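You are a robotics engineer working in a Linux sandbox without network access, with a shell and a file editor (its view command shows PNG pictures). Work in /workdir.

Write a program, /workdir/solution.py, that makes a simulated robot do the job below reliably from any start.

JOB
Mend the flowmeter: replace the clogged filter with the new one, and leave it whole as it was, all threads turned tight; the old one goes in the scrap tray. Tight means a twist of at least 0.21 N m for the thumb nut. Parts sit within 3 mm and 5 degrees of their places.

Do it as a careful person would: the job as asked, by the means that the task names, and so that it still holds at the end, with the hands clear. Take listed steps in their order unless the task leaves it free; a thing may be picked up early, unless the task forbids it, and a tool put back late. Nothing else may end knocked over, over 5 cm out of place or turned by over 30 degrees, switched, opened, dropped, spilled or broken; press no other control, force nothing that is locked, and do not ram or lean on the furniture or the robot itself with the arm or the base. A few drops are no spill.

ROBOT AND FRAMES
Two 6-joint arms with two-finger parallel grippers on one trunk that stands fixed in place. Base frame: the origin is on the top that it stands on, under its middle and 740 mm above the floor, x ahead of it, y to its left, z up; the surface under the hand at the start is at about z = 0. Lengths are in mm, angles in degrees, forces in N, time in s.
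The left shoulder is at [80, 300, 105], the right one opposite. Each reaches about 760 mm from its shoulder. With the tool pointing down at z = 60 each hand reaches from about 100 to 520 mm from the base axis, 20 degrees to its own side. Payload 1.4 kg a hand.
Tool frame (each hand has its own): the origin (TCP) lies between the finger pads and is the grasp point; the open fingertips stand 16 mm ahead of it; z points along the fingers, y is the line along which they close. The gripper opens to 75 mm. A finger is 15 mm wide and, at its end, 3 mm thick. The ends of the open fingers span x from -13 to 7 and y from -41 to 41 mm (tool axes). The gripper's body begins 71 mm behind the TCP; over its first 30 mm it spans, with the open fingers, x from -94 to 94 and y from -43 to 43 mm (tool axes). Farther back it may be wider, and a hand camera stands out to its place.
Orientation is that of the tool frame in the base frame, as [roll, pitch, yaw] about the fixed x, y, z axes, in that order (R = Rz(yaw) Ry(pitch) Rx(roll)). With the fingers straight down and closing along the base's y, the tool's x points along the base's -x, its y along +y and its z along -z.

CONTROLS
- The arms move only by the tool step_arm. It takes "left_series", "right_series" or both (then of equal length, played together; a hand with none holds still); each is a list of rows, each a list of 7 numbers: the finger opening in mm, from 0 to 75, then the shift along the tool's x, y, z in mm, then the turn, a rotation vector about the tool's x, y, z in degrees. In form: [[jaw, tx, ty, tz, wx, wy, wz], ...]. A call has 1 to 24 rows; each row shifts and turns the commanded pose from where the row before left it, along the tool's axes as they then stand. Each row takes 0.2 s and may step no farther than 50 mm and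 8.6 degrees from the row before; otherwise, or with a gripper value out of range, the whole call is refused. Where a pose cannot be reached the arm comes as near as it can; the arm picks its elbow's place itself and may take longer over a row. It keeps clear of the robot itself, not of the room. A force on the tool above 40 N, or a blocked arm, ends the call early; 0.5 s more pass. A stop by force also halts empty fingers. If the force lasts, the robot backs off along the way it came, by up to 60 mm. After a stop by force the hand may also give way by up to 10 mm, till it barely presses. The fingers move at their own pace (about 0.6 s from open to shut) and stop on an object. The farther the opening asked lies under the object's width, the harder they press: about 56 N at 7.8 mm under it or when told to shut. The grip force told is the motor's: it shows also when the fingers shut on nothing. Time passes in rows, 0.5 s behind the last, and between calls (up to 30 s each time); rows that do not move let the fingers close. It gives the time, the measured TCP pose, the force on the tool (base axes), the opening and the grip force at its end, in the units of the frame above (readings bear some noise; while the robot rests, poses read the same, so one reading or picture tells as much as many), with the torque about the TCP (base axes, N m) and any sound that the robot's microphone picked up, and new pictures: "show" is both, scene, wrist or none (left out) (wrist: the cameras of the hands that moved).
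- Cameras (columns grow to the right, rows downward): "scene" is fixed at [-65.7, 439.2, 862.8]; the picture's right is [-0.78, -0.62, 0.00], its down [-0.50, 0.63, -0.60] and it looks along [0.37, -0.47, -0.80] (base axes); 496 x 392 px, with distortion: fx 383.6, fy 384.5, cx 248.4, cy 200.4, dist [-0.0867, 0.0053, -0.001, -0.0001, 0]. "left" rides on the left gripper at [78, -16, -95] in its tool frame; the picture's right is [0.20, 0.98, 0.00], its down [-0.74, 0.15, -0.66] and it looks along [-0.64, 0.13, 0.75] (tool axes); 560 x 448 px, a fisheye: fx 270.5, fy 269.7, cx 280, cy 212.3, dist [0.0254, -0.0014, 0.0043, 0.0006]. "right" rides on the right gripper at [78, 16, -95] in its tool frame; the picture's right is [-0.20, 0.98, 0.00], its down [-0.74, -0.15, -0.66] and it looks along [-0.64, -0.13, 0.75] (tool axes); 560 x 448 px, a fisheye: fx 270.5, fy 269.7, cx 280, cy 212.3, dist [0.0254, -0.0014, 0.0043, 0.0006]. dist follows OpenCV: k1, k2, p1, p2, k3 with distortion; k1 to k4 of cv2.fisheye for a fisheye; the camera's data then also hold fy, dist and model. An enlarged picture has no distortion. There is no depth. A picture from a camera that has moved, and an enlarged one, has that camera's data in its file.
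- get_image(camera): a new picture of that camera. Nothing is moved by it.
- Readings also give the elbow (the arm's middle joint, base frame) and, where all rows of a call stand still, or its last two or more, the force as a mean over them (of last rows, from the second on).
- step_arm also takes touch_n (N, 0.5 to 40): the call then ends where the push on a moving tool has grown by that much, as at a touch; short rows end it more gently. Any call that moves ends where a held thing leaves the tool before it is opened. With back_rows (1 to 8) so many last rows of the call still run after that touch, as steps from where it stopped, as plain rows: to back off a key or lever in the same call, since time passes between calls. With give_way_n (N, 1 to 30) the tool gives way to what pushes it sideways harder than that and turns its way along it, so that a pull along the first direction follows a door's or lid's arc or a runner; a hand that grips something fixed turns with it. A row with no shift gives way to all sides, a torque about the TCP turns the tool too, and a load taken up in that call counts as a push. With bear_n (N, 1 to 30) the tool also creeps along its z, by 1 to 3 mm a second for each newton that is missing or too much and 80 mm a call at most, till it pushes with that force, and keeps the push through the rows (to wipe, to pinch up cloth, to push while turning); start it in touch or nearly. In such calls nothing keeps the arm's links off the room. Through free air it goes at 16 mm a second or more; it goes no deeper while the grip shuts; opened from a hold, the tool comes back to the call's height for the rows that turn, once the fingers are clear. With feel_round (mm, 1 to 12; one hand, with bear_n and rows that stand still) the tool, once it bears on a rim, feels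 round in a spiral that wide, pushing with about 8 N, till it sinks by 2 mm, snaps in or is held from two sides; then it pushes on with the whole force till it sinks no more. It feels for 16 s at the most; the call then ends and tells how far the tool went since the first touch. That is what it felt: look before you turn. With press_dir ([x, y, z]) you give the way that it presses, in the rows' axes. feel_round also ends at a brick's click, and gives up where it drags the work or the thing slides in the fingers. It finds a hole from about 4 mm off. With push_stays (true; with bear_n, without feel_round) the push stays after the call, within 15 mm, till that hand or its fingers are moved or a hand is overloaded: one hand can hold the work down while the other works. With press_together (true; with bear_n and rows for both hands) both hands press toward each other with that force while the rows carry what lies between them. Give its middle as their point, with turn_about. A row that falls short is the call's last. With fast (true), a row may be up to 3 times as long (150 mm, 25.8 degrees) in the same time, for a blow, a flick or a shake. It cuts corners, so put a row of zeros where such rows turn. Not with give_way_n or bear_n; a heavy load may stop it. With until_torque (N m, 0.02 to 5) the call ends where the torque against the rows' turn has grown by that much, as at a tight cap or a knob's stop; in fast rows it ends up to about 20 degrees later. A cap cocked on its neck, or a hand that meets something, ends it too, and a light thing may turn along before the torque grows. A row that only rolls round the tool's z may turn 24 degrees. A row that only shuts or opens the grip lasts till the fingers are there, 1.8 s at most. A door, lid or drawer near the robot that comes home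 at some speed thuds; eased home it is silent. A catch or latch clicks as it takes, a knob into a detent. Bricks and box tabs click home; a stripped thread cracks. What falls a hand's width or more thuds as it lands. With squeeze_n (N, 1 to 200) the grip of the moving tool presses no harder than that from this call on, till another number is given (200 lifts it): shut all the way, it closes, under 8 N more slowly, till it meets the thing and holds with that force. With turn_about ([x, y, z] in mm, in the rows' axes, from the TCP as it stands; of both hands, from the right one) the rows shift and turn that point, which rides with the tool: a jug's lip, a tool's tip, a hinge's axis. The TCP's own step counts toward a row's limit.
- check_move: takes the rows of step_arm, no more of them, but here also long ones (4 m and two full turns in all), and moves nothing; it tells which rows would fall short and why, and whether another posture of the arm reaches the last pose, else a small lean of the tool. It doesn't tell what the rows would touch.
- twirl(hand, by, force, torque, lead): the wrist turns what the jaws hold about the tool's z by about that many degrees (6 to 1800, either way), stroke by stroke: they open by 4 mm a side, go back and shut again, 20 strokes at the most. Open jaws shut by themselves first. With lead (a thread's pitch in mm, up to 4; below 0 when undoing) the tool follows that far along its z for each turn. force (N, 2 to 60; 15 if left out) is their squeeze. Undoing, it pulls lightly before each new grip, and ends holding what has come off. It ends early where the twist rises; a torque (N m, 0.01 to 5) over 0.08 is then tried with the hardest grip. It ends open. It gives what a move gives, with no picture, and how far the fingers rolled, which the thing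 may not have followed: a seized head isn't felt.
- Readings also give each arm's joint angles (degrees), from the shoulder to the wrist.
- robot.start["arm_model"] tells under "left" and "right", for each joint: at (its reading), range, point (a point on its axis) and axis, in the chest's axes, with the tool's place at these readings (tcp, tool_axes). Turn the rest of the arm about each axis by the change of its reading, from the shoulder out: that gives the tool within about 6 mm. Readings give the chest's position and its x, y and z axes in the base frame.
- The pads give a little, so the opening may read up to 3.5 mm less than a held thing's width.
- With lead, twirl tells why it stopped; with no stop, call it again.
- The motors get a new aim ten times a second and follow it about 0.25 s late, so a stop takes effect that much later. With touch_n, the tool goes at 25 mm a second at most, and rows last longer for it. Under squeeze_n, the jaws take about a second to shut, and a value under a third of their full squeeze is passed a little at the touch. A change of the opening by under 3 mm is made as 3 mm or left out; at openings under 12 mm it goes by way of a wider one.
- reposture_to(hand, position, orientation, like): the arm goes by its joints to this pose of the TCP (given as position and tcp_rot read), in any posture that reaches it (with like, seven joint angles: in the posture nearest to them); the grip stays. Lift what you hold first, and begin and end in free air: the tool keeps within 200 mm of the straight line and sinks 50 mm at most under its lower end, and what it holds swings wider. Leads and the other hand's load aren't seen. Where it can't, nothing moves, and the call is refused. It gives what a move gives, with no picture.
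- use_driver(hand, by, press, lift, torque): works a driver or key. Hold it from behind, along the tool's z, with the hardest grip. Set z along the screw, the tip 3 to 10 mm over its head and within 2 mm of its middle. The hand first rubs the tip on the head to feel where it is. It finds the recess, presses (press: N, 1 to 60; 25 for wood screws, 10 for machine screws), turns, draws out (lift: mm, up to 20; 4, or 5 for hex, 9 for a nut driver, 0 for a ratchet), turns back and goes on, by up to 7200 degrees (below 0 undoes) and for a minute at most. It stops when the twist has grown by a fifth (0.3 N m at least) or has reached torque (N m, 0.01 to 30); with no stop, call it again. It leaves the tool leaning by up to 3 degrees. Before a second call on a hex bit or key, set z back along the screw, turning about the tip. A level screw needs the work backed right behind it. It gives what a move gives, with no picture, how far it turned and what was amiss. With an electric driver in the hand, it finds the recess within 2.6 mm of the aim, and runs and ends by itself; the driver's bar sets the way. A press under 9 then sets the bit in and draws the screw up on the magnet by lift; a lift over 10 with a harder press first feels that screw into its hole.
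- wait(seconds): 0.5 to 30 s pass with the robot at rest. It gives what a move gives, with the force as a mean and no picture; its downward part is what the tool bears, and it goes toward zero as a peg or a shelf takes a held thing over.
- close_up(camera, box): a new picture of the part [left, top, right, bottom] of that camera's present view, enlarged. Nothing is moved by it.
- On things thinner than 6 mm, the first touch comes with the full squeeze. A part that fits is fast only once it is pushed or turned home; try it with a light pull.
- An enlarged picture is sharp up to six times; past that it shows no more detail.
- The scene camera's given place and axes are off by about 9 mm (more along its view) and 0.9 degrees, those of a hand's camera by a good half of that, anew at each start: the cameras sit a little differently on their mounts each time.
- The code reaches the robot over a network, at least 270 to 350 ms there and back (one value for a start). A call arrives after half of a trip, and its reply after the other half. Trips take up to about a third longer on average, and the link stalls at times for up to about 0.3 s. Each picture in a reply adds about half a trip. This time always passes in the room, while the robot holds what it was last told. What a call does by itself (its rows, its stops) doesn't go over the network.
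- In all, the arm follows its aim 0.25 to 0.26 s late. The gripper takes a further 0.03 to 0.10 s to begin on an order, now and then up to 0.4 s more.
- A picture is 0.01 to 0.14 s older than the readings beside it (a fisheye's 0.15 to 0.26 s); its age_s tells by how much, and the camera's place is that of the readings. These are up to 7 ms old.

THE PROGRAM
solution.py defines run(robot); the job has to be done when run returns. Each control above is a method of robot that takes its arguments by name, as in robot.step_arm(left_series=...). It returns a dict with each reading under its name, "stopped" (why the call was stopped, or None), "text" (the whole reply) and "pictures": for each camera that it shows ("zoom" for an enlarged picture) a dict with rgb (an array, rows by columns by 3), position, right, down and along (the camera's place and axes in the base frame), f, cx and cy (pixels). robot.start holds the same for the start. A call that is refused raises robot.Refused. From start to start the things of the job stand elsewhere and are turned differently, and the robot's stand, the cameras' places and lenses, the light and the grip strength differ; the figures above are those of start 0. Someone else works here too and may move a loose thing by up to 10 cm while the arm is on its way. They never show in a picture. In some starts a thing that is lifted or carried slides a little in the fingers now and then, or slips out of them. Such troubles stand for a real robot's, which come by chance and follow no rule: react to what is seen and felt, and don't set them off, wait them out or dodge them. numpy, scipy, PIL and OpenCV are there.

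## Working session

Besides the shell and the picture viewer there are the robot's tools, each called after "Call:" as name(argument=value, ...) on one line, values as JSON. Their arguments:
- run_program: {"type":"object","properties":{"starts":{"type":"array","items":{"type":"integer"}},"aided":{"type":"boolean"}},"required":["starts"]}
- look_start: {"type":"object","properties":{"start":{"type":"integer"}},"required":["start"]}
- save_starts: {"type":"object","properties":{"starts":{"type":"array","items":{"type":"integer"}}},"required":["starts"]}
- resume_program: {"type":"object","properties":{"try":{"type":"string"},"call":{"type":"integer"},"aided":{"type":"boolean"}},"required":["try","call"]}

Start 0 reads:
time_s: 0.0
left_position: [397.7, 295.8, 118.5]
left_tcp_rot: [-179.6, -1.1, 180.0]
left_wrist_force: [-0.2, -0.5, 0.1]
left_torque: [-0.01, 0.01, -0.03]
left_finger_gap: 75.0
left_grasp_force: 0.1
left_joint angles: [0.4, 25.7, 0.0, 74.7, 80.7, 89.6, 0.4]
left_elbow: [194.0, 299.0, 342.8]
right_position: [399.1, -296.7, 118.8]
right_tcp_rot: [179.7, -1.5, 179.9]
right_wrist_force: [-0.9, 0.6, 0.2]
right_torque: [0.04, 0.02, 0.01]
right_finger_gap: 75.0
right_grasp_force: 0.0
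right_joint angles: [0.4, 26.5, 0.0, 73.5, 81.5, 89.7, 0.4]
right_elbow: [197.9, -298.9, 340.9]
chest position: [-0.1, 0.0, 105.1]
chest axes: [[1.0, 0.0, 0.0], [0.0, 1.0, 0.0], [0.0, 0.0, 1.0]]
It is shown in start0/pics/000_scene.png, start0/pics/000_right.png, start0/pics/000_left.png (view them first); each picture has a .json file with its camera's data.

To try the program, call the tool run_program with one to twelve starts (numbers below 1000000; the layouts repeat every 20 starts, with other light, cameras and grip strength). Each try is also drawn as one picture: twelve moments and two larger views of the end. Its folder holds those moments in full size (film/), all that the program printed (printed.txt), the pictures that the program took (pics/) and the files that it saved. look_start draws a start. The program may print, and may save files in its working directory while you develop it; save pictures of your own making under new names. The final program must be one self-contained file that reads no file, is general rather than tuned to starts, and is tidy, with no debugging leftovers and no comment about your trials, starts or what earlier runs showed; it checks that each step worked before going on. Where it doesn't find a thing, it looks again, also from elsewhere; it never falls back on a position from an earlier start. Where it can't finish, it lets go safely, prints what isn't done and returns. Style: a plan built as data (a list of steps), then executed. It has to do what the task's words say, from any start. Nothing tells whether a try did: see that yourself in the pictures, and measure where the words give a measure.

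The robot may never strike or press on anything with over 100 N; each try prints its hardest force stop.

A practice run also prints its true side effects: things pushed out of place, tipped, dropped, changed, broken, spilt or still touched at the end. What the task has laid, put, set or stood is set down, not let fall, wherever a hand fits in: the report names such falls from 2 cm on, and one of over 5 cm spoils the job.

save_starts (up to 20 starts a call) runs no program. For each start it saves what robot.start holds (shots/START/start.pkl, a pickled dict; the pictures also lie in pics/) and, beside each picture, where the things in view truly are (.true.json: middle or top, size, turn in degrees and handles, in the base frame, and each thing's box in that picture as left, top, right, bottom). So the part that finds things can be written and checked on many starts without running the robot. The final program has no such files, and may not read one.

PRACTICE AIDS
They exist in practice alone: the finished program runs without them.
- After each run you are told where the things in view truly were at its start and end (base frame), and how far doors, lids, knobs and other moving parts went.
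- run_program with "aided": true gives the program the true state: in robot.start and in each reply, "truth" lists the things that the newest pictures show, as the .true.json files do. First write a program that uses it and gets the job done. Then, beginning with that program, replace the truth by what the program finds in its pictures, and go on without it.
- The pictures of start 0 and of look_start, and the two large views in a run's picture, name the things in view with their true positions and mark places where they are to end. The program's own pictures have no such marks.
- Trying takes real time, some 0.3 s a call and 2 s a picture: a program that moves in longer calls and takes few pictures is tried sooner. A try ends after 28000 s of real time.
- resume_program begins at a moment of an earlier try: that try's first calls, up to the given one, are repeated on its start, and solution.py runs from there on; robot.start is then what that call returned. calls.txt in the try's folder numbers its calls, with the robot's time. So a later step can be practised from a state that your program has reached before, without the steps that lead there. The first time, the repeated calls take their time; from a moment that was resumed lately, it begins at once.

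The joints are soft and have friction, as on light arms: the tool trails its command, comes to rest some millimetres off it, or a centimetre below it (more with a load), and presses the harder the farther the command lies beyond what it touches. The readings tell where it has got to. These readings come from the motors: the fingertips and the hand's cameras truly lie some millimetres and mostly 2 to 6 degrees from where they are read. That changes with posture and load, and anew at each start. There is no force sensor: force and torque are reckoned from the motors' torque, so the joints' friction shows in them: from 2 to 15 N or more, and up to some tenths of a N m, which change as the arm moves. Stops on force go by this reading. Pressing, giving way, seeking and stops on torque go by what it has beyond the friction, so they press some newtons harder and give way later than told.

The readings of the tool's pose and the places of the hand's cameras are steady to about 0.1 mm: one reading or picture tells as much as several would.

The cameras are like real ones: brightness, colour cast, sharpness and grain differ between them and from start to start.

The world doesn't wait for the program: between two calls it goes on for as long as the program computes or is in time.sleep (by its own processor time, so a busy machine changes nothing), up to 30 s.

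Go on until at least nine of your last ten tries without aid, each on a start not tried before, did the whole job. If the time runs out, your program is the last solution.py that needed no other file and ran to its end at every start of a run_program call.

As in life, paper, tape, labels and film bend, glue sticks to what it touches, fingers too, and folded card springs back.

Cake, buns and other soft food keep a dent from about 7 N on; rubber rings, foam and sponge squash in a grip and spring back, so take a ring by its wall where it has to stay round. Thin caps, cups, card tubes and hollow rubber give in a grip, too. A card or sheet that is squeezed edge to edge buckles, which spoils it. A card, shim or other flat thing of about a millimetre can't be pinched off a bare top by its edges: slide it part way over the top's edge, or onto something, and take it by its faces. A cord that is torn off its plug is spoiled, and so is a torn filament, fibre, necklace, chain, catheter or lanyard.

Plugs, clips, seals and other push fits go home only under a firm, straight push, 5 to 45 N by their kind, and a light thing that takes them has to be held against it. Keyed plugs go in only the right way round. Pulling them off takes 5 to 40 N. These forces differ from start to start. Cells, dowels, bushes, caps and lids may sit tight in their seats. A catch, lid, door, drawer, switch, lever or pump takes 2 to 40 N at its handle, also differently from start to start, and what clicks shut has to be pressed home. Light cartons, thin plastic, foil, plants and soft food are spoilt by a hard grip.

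```bash
cd /workdir; ls -laR . | head -50; cat start0/pics/*.json; nproc; free -g; python3 -c "import cv2, scipy, numpy; print(cv2.__version__, scipy.__version__, numpy.__version__)"; pip list 2>/dev/null
```

```text
.:
total 16
drwxr-xr-x  4 agent agent 4096 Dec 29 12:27 .
drwxr-xr-x 22 root  root  4096 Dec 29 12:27 ..
drwxr-xr-x  2 agent agent 4096 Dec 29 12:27 pics
drwxr-xr-x  3 agent agent 4096 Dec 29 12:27 start0

./pics:
total 8
drwxr-xr-x 2 agent agent 4096 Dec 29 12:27 .
drwxr-xr-x 4 agent agent 4096 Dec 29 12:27 ..

./start0:
total 12
drwxr-xr-x 3 agent agent 4096 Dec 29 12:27 .
drwxr-xr-x 4 agent agent 4096 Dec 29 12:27 ..
drwxr-xr-x 2 agent agent 4096 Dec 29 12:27 pics

./start0/pics:
total 1048
drwxr-xr-x 2 agent agent   4096 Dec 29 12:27 .
drwxr-xr-x 3 agent agent   4096 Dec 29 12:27 ..
-rw-r--r-- 1 agent agent    271 Jan  1  1970 000_left.json
-rw-r--r-- 1 agent agent 361356 Jan  1  1970 000_left.png
-rw-r--r-- 1 agent agent    272 Jan  1  1970 000_right.json
-rw-r--r-- 1 agent agent 359469 Jan  1  1970 000_right.png
-rw-r--r-- 1 agent agent    275 Jan  1  1970 000_scene.json
-rw-r--r-- 1 agent agent 327615 Jan  1  1970 000_scene.png
{"position": [320.7, 281.7, 215.7], "right": [-0.2024, 0.9793, -0.0032], "down": [0.7516, 0.1574, 0.6406], "along": [0.6278, 0.1273, -0.7678], "f": 270.5, "cx": 280.0, "cy": 212.3, "fy": 269.7, "dist": [0.0254, -0.0014, 0.0043, 0.0006], "model": "fisheye", "age_s": 0.25}{"position": [324.9, -280.9, 215.5], "right": [0.2042, 0.979, -0.0006], "down": [0.7563, -0.1573, 0.6351], "along": [0.6216, -0.1301, -0.7725], "f": 270.5, "cx": 280.0, "cy": 212.3, "fy": 269.7, "dist": [0.0254, -0.0014, 0.0043, 0.0006], "model": "fisheye", "age_s": 0.23}{"position": [-65.7, 439.2, 862.8], "right": [-0.7808, -0.6248, 0.0], "down": [-0.5005, 0.6255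, -0.5985], "along": [0.3739, -0.4673, -0.8011], "f": 383.6, "cx": 248.4, "cy": 200.4, "fy": 384.5, "dist": [-0.0867, 0.0053, -0.001, -0.0001, 0], "model": "radial", "age_s": 0.131}2
               total        used        free      shared  buff/cache   available
Mem:               3           0           3           0           0           3
Swap:              0           0           0
4.12.0 1.16.1 2.3.5
```

View /workdir/start0/pics/000_scene.png

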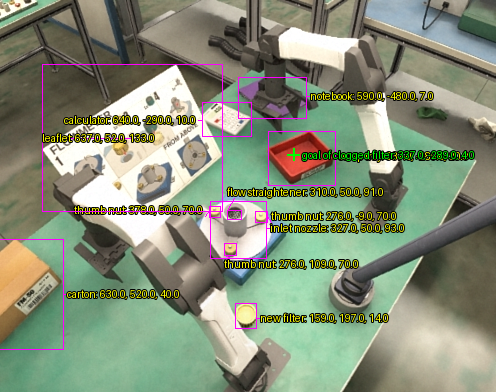

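View /workdir/start0/pics/000_right.png

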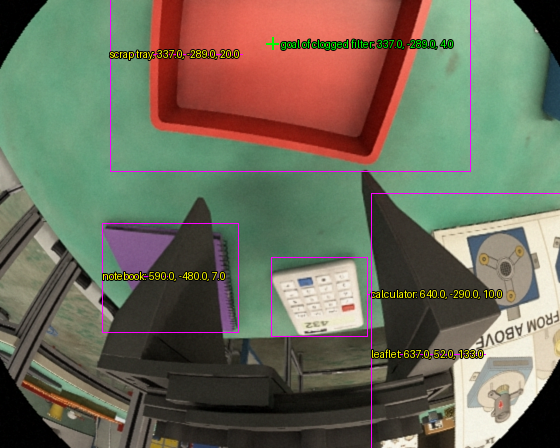

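View /workdir/start0/pics/000_left.png

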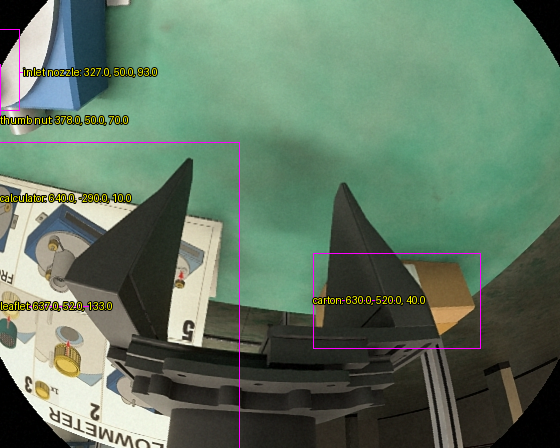

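Call:
save_starts(starts=[0,1,2,3,4,5,6,7,8,9,10,11,12,13,14,15,16,17,18,19])

```text
shots/0: start.pkl, pics/000_scene.true.json, pics/000_right.true.json, pics/000_left.true.json
shots/1: start.pkl, pics/000_scene.true.json, pics/000_right.true.json, pics/000_left.true.json
shots/2: start.pkl, pics/000_scene.true.json, pics/000_right.true.json, pics/000_left.true.json
shots/3: start.pkl, pics/000_scene.true.json, pics/000_right.true.json, pics/000_left.true.json
shots/4: start.pkl, pics/000_scene.true.json, pics/000_right.true.json, pics/000_left.true.json
shots/5: start.pkl, pics/000_scene.true.json, pics/000_right.true.json, pics/000_left.true.json
shots/6: start.pkl, pics/000_scene.true.json, pics/000_right.true.json, pics/000_left.true.json
shots/7: start.pkl, pics/000_scene.true.json, pics/000_right.true.json, pics/000_left.true.json
shots/8: start.pkl, pics/000_scene.true.json, pics/000_right.true.json, pics/000_left.true.json
shots/9: start.pkl, pics/000_scene.true.json, pics/000_right.true.json, pics/000_left.true.json
shots/10: start.pkl, pics/000_scene.true.json, pics/000_right.true.json, pics/000_left.true.json
shots/11: start.pkl, pics/000_scene.true.json, pics/000_right.true.json, pics/000_left.true.json
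shots/12: start.pkl, pics/000_scene.true.json, pics/000_right.true.json, pics/000_left.true.json
shots/13: start.pkl, pics/000_scene.true.json, pics/000_right.true.json, pics/000_left.true.json
shots/14: start.pkl, pics/000_scene.true.json, pics/000_right.true.json, pics/000_left.true.json
shots/15: start.pkl, pics/000_scene.true.json, pics/000_right.true.json, pics/000_left.true.json
shots/16: start.pkl, pics/000_scene.true.json, pics/000_right.true.json, pics/000_left.true.json
shots/17: start.pkl, pics/000_scene.true.json, pics/000_right.true.json, pics/000_left.true.json
shots/18: start.pkl, pics/000_scene.true.json, pics/000_right.true.json, pics/000_left.true.json
shots/19: start.pkl, pics/000_scene.true.json, pics/000_right.true.json, pics/000_left.true.json
```

Call:
look_start(start=1)

```text
time_s: 0.0
left_position: [397.0, 299.8, 110.0]
left_tcp_rot: [-179.8, -1.4, -179.9]
left_wrist_force: [0.2, -0.2, 0.8]
left_torque: [-0.01, 0.0, -0.03]
left_finger_gap: 75.0
left_grasp_force: 0.0
left_joint angles: [-0.1, 25.7, 0.0, 76.6, 79.0, 89.8, 0.0]
left_elbow: [195.1, 299.9, 343.1]
right_position: [399.6, -296.9, 117.0]
right_tcp_rot: [179.9, -1.6, -179.7]
right_wrist_force: [1.4, -0.6, -0.1]
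right_torque: [-0.02, 0.0, 0.01]
right_finger_gap: 75.0
right_grasp_force: 0.1
right_joint angles: [0.5, 26.6, 0.0, 73.8, 81.2, 89.9, 0.2]
right_elbow: [198.0, -298.9, 340.9]
chest position: [0.1, 0.1, 105.0]
chest axes: [[1.0, 0.0, 0.0], [0.0, 1.0, 0.0], [0.0, 0.0, 1.0]]
pictures: runs/002_start1/pics/000_scene.png, runs/002_start1/pics/000_right.png, runs/002_start1/pics/000_left.png
```

```bash
cd /workdir; python3 -c "
import json,pickle
for c in ['scene','left','right']:
    d=json.load(open(f'shots/0/pics/000_{c}.true.json'))
    print(c)
    if isinstance(d,list):
        for x in d: print(x)
    else: print(d)
s=pickle.load(open('shots/0/start.pkl','rb'))
for k,v in s.items():
    if k=='pictures': print({c:{kk:(vv if kk!='rgb' else vv.shape) for kk,vv in p.items()} for c,p in v.items()})
    else: print(k,v)
"
```

```text
scene
{'time_s': 0.0, 'things': [{'name': 'new filter', 'centre': [159.0, 197.0, 14.0], 'size': [48.0, 48.0, 28.0], 'yaw': -121.0, 'tilt': 0, 'foot_top_z': [0.0, 28.0], 'box': [235, 303, 256, 328]}, {'name': 'flow straightener', 'centre': [310.0, 50.0, 91.0], 'size': [48.0, 48.0, 34.0], 'yaw': -90.0, 'tilt': 0, 'foot_top_z': [74.0, 108.0], 'box': [227, 210, 241, 219]}, {'name': 'inlet nozzle', 'centre': [327.0, 50.0, 93.0], 'size': [146.0, 130.0, 74.0], 'yaw': -90.0, 'tilt': 0, 'foot_top_z': [56.0, 130.0], 'box': [210, 201, 266, 258]}, {'name': 'thumb nut', 'centre': [378.0, 50.0, 70.0], 'size': [28.0, 28.0, 16.0], 'yaw': -90.0, 'tilt': 0, 'foot_top_z': [62.0, 78.0], 'box': [209, 206, 220, 217]}, {'name': 'thumb nut', 'centre': [276.0, 109.0, 70.0], 'size': [28.0, 28.0, 16.0], 'yaw': -90.0, 'tilt': 0, 'foot_top_z': [62.0, 78.0], 'box': [224, 243, 236, 255]}, {'name': 'thumb nut', 'centre': [276.0, -9.0, 70.0], 'size': [28.0, 28.0, 16.0], 'yaw':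 -90.0, 'tilt': 0, 'foot_top_z': [62.0, 78.0], 'box': [255, 211, 267, 222]}, {'name': 'scrap', 'top': [337.0, -289.0, 4.0], 'size': [142.0, 112.0], 'yaw': -111.0}, {'name': 'scrap tray', 'centre': [337.0, -289.0, 20.0], 'size': [158.0, 128.0, 40.0], 'yaw': -111.0, 'tilt': 0, 'foot_top_z': [0.0, 40.0], 'box': [268, 131, 335, 185]}, {'name': 'calculator', 'centre': [640.0, -290.0, 10.0], 'size': [100.0, 145.0, 20.0], 'yaw': -84.0, 'tilt': 0, 'foot_top_z': [0.0, 20.0], 'box': [202, 102, 251, 136]}, {'name': 'notebook', 'centre': [590.0, -480.0, 7.0], 'size': [155.0, 210.0, 13.0], 'yaw': -104.0, 'tilt': 0, 'foot_top_z': [0.0, 13.0], 'box': [238, 77, 306, 118]}, {'name': 'carton', 'centre': [630.0, 520.0, 40.0], 'size': [200.0, 140.0, 80.0], 'yaw': -85.0, 'tilt': 0, 'foot_top_z': [0.0, 80.0], 'box': [-14, 239, 63, 349]}, {'name': 'leaflet', 'centre': [637.0, 52.0, 133.0], 'size': [420.0, 193.0, 265.0], 'yaw': -91.0, 'tilt': 0, 'foot_top_z': [0.0, 265.0], 'box': [42, 64, 222, 211]}]}
left
{'time_s': 0.0, 'things': [{'name': 'new filter', 'centre': [159.0, 197.0, 14.0], 'size': [48.0, 48.0, 28.0], 'yaw': -121.0, 'tilt': 0, 'foot_top_z': [0.0, 28.0]}, {'name': 'flow straightener', 'centre': [310.0, 50.0, 91.0], 'size': [48.0, 48.0, 34.0], 'yaw': -90.0, 'tilt': 0, 'foot_top_z': [74.0, 108.0]}, {'name': 'inlet nozzle', 'centre': [327.0, 50.0, 93.0], 'size': [146.0, 130.0, 74.0], 'yaw': -90.0, 'tilt': 0, 'foot_top_z': [56.0, 130.0], 'box': [-29, 29, 19, 110]}, {'name': 'thumb nut', 'centre': [378.0, 50.0, 70.0], 'size': [28.0, 28.0, 16.0], 'yaw': -90.0, 'tilt': 0, 'foot_top_z': [62.0, 78.0], 'box': [-30, 64, 0, 114]}, {'name': 'thumb nut', 'centre': [276.0, 109.0, 70.0], 'size': [28.0, 28.0, 16.0], 'yaw': -90.0, 'tilt': 0, 'foot_top_z': [62.0, 78.0]}, {'name': 'thumb nut', 'centre':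 [276.0, -9.0, 70.0], 'size': [28.0, 28.0, 16.0], 'yaw': -90.0, 'tilt': 0, 'foot_top_z': [62.0, 78.0]}, {'name': 'scrap', 'top': [337.0, -289.0, 4.0], 'size': [142.0, 112.0], 'yaw': -111.0}, {'name': 'scrap tray', 'centre': [337.0, -289.0, 20.0], 'size': [158.0, 128.0, 40.0], 'yaw': -111.0, 'tilt': 0, 'foot_top_z': [0.0, 40.0]}, {'name': 'calculator', 'centre': [640.0, -290.0, 10.0], 'size': [100.0, 145.0, 20.0], 'yaw': -84.0, 'tilt': 0, 'foot_top_z': [0.0, 20.0], 'box': [-40, 181, -32, 211]}, {'name': 'notebook', 'centre': [590.0, -480.0, 7.0], 'size': [155.0, 210.0, 13.0], 'yaw': -104.0, 'tilt': 0, 'foot_top_z': [0.0, 13.0]}, {'name': 'carton', 'centre': [630.0, 520.0, 40.0], 'size': [200.0, 140.0, 80.0], 'yaw': -85.0, 'tilt': 0, 'foot_top_z': [0.0, 80.0], 'box': [313, 253, 480, 348]}, {'name': 'leaflet', 'centre': [637.0, 52.0, 133.0], 'size': [420.0, 193.0, 265.0], 'yaw': -91.0, 'tilt': 0, 'foot_top_z': [0.0, 265.0], 'box': [-38, 142, 239, 471]}]}
right
{'time_s': 0.0, 'things': [{'name': 'new filter', 'centre': [159.0, 197.0, 14.0], 'size': [48.0, 48.0, 28.0], 'yaw': -121.0, 'tilt': 0, 'foot_top_z': [0.0, 28.0]}, {'name': 'flow straightener', 'centre': [310.0, 50.0, 91.0], 'size': [48.0, 48.0, 34.0], 'yaw': -90.0, 'tilt': 0, 'foot_top_z': [74.0, 108.0]}, {'name': 'inlet nozzle', 'centre': [327.0, 50.0, 93.0], 'size': [146.0, 130.0, 74.0], 'yaw': -90.0, 'tilt': 0, 'foot_top_z': [56.0, 130.0]}, {'name': 'thumb nut', 'centre': [378.0, 50.0, 70.0], 'size': [28.0, 28.0, 16.0], 'yaw': -90.0, 'tilt': 0, 'foot_top_z': [62.0, 78.0]}, {'name': 'thumb nut', 'centre': [276.0, 109.0, 70.0], 'size': [28.0, 28.0, 16.0], 'yaw': -90.0, 'tilt': 0, 'foot_top_z': [62.0, 78.0]}, {'name': 'thumb nut', 'centre': [276.0, -9.0, 70.0], 'size': [28.0, 28.0, 16.0], 'yaw': -90.0, 'tilt': 0, 'foot_top_z':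 [62.0, 78.0]}, {'name': 'scrap', 'top': [337.0, -289.0, 4.0], 'size': [142.0, 112.0], 'yaw': -111.0}, {'name': 'scrap tray', 'centre': [337.0, -289.0, 20.0], 'size': [158.0, 128.0, 40.0], 'yaw': -111.0, 'tilt': 0, 'foot_top_z': [0.0, 40.0], 'box': [110, -67, 470, 171]}, {'name': 'calculator', 'centre': [640.0, -290.0, 10.0], 'size': [100.0, 145.0, 20.0], 'yaw': -84.0, 'tilt': 0, 'foot_top_z': [0.0, 20.0], 'box': [271, 257, 367, 336]}, {'name': 'notebook', 'centre': [590.0, -480.0, 7.0], 'size': [155.0, 210.0, 13.0], 'yaw': -104.0, 'tilt': 0, 'foot_top_z': [0.0, 13.0], 'box': [102, 223, 238, 332]}, {'name': 'carton', 'centre': [630.0, 520.0, 40.0], 'size': [200.0, 140.0, 80.0], 'yaw': -85.0, 'tilt': 0, 'foot_top_z': [0.0, 80.0]}, {'name': 'leaflet', 'centre': [637.0, 52.0, 133.0], 'size': [420.0, 193.0, 265.0], 'yaw': -91.0, 'tilt': 0, 'foot_top_z': [0.0, 265.0], 'box': [371, 193, 599, 518]}]}
stopped None
text time_s: 0.0
left_position: [397.7, 295.8, 118.5]
left_tcp_rot: [-179.6, -1.1, 180.0]
left_wrist_force: [-0.2, -0.5, 0.1]
left_torque: [-0.01, 0.01, -0.03]
left_finger_gap: 75.0
left_grasp_force: 0.1
left_joint angles: [0.4, 25.7, 0.0, 74.7, 80.7, 89.6, 0.4]
left_elbow: [194.0, 299.0, 342.8]
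right_position: [399.1, -296.7, 118.8]
right_tcp_rot: [179.7, -1.5, 179.9]
right_wrist_force: [-0.9, 0.6, 0.2]
right_torque: [0.04, 0.02, 0.01]
right_finger_gap: 75.0
right_grasp_force: 0.0
right_joint angles: [0.4, 26.5, 0.0, 73.5, 81.5, 89.7, 0.4]
right_elbow: [197.9, -298.9, 340.9]
chest position: [-0.1, 0.0, 105.1]
chest axes: [[1.0, 0.0, 0.0], [0.0, 1.0, 0.0], [0.0, 0.0, 1.0]]
time_s 0.0
left_position [397.7, 295.8, 118.5]
left_tcp_rot [-179.6, -1.1, 180.0]
left_wrist_force [-0.2, -0.5, 0.1]
left_torque [-0.01, 0.01, -0.03]
left_finger_gap 75.0
left_grasp_force 0.1
left_joint angles [0.4, 25.7, 0.0, 74.7, 80.7, 89.6, 0.4]
left_elbow [194.0, 299.0, 342.8]
right_position [399.1, -296.7, 118.8]
right_tcp_rot [179.7, -1.5, 179.9]
right_wrist_force [-0.9, 0.6, 0.2]
right_torque [0.04, 0.02, 0.01]
right_finger_gap 75.0
right_grasp_force 0.0
right_joint angles [0.4, 26.5, 0.0, 73.5, 81.5, 89.7, 0.4]
right_elbow [197.9, -298.9, 340.9]
chest position [-0.1, 0.0, 105.1]
chest axes [[1.0, 0.0, 0.0], [0.0, 1.0, 0.0], [0.0, 0.0, 1.0]]
{'scene': {'position': array([-65.7, 439.2, 862.8]), 'right': array([-0.7808, -0.6248,  0.    ]), 'down': array([-0.5005,  0.6255, -0.5985]), 'along': array([ 0.3739, -0.4673, -0.8011]), 'f': 383.6, 'cx': 248.4, 'cy': 200.4, 'fy': 384.5, 'dist': array([-0.0867,  0.0053, -0.001 , -0.0001,  0.    ]), 'model': 'radial', 'age_s': 0.131, 'rgb': (392, 496, 3)}, 'right': {'position': array([ 324.9, -280.9,  215.5]), 'right': array([ 2.042e-01,  9.790e-01, -6.000e-04]), 'down': array([ 0.7563, -0.1573,  0.6351]), 'along': array([ 0.6216, -0.1301, -0.7725]), 'f': 270.5, 'cx': 280.0, 'cy': 212.3, 'fy': 269.7, 'dist': array([ 0.0254, -0.0014,  0.0043,  0.0006]), 'model': 'fisheye', 'age_s': 0.23, 'rgb': (448, 560, 3)}, 'left': {'position': array([320.7, 281.7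, 215.7]), 'right': array([-0.2024,  0.9793, -0.0032]), 'down': array([0.7516, 0.1574, 0.6406]), 'along': array([ 0.6278,  0.1273, -0.7678]), 'f': 270.5, 'cx': 280.0, 'cy': 212.3, 'fy': 269.7, 'dist': array([ 0.0254, -0.0014,  0.0043,  0.0006]), 'model': 'fisheye', 'age_s': 0.25, 'rgb': (448, 560, 3)}}
arm_model {'left': {'at': [0.43, 25.66, 0.01, 74.68, 80.73, 89.58, 0.39], 'range': [[-148.0, 173.0], [-88.0, 118.0], [0.0, 0.0], [2.0, 175.0], [-88.0, 88.0], [2.0, 178.0], [-118.0, 118.0]], 'point': [[60.0, 300.0, -40.9], [80.0, 299.8, 0.0], [80.0, 299.8, 0.0], [194.3, 299.0, 238.0], [446.1, 297.1, 253.0], [484.2, 296.8, 178.3], [444.1, 296.9, 143.8]], 'axis': [[0.0, 0.0, -1.0], [0.0074, 1.0, 0.0], [0.0, 0.0, 0.0], [0.0074, 1.0, 0.0], [0.0074, 1.0, 0.0], [0.9998, -0.0074, -0.0188], [0.0188, 0.0071, 0.9998]], 'slides': [False, False, False, False, False, False, False], 'tcp': [397.6, 296.0, 13.6], 'tool_axes': [[-0.9998, 0.0007, 0.0188], [0.0006, 1.0, -0.0071], [-0.0188, -0.0071, -0.9998]]}, 'right': {'at': [0.38, 26.5, 0.0, 73.5, 81.54, 89.7, 0.45], 'range': [[-148.0, 173.0], [-88.0, 118.0], [0.0, 0.0], [2.0, 175.0], [-88.0, 88.0], [2.0, 178.0], [-118.0, 118.0]], 'point': [[60.0, -300.0, -40.9], [80.0, -299.8, 0.0], [80.0, -299.8, 0.0], [197.8, -299.1, 236.3], [449.5, -297.4, 252.8], [487.0, -297.2, 177.8], [446.6, -297.2, 143.6]], 'axis': [[0.0, 0.0, 1.0], [-0.0066, 1.0, 0.0], [0.0, 0.0, 0.0], [-0.0066, 1.0, 0.0], [-0.0066, 1.0, 0.0], [-0.9996, -0.0066, 0.0269], [-0.0269, 0.0051, -0.9996]], 'slides': [False, False, False, False, False, False, False], 'tcp': [399.1, -296.5, 13.8], 'tool_axes': [[-0.9996, 0.0011, 0.0269], [0.0013, 1.0, 0.0051], [-0.0269, 0.0051, -0.9996]]}}
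```

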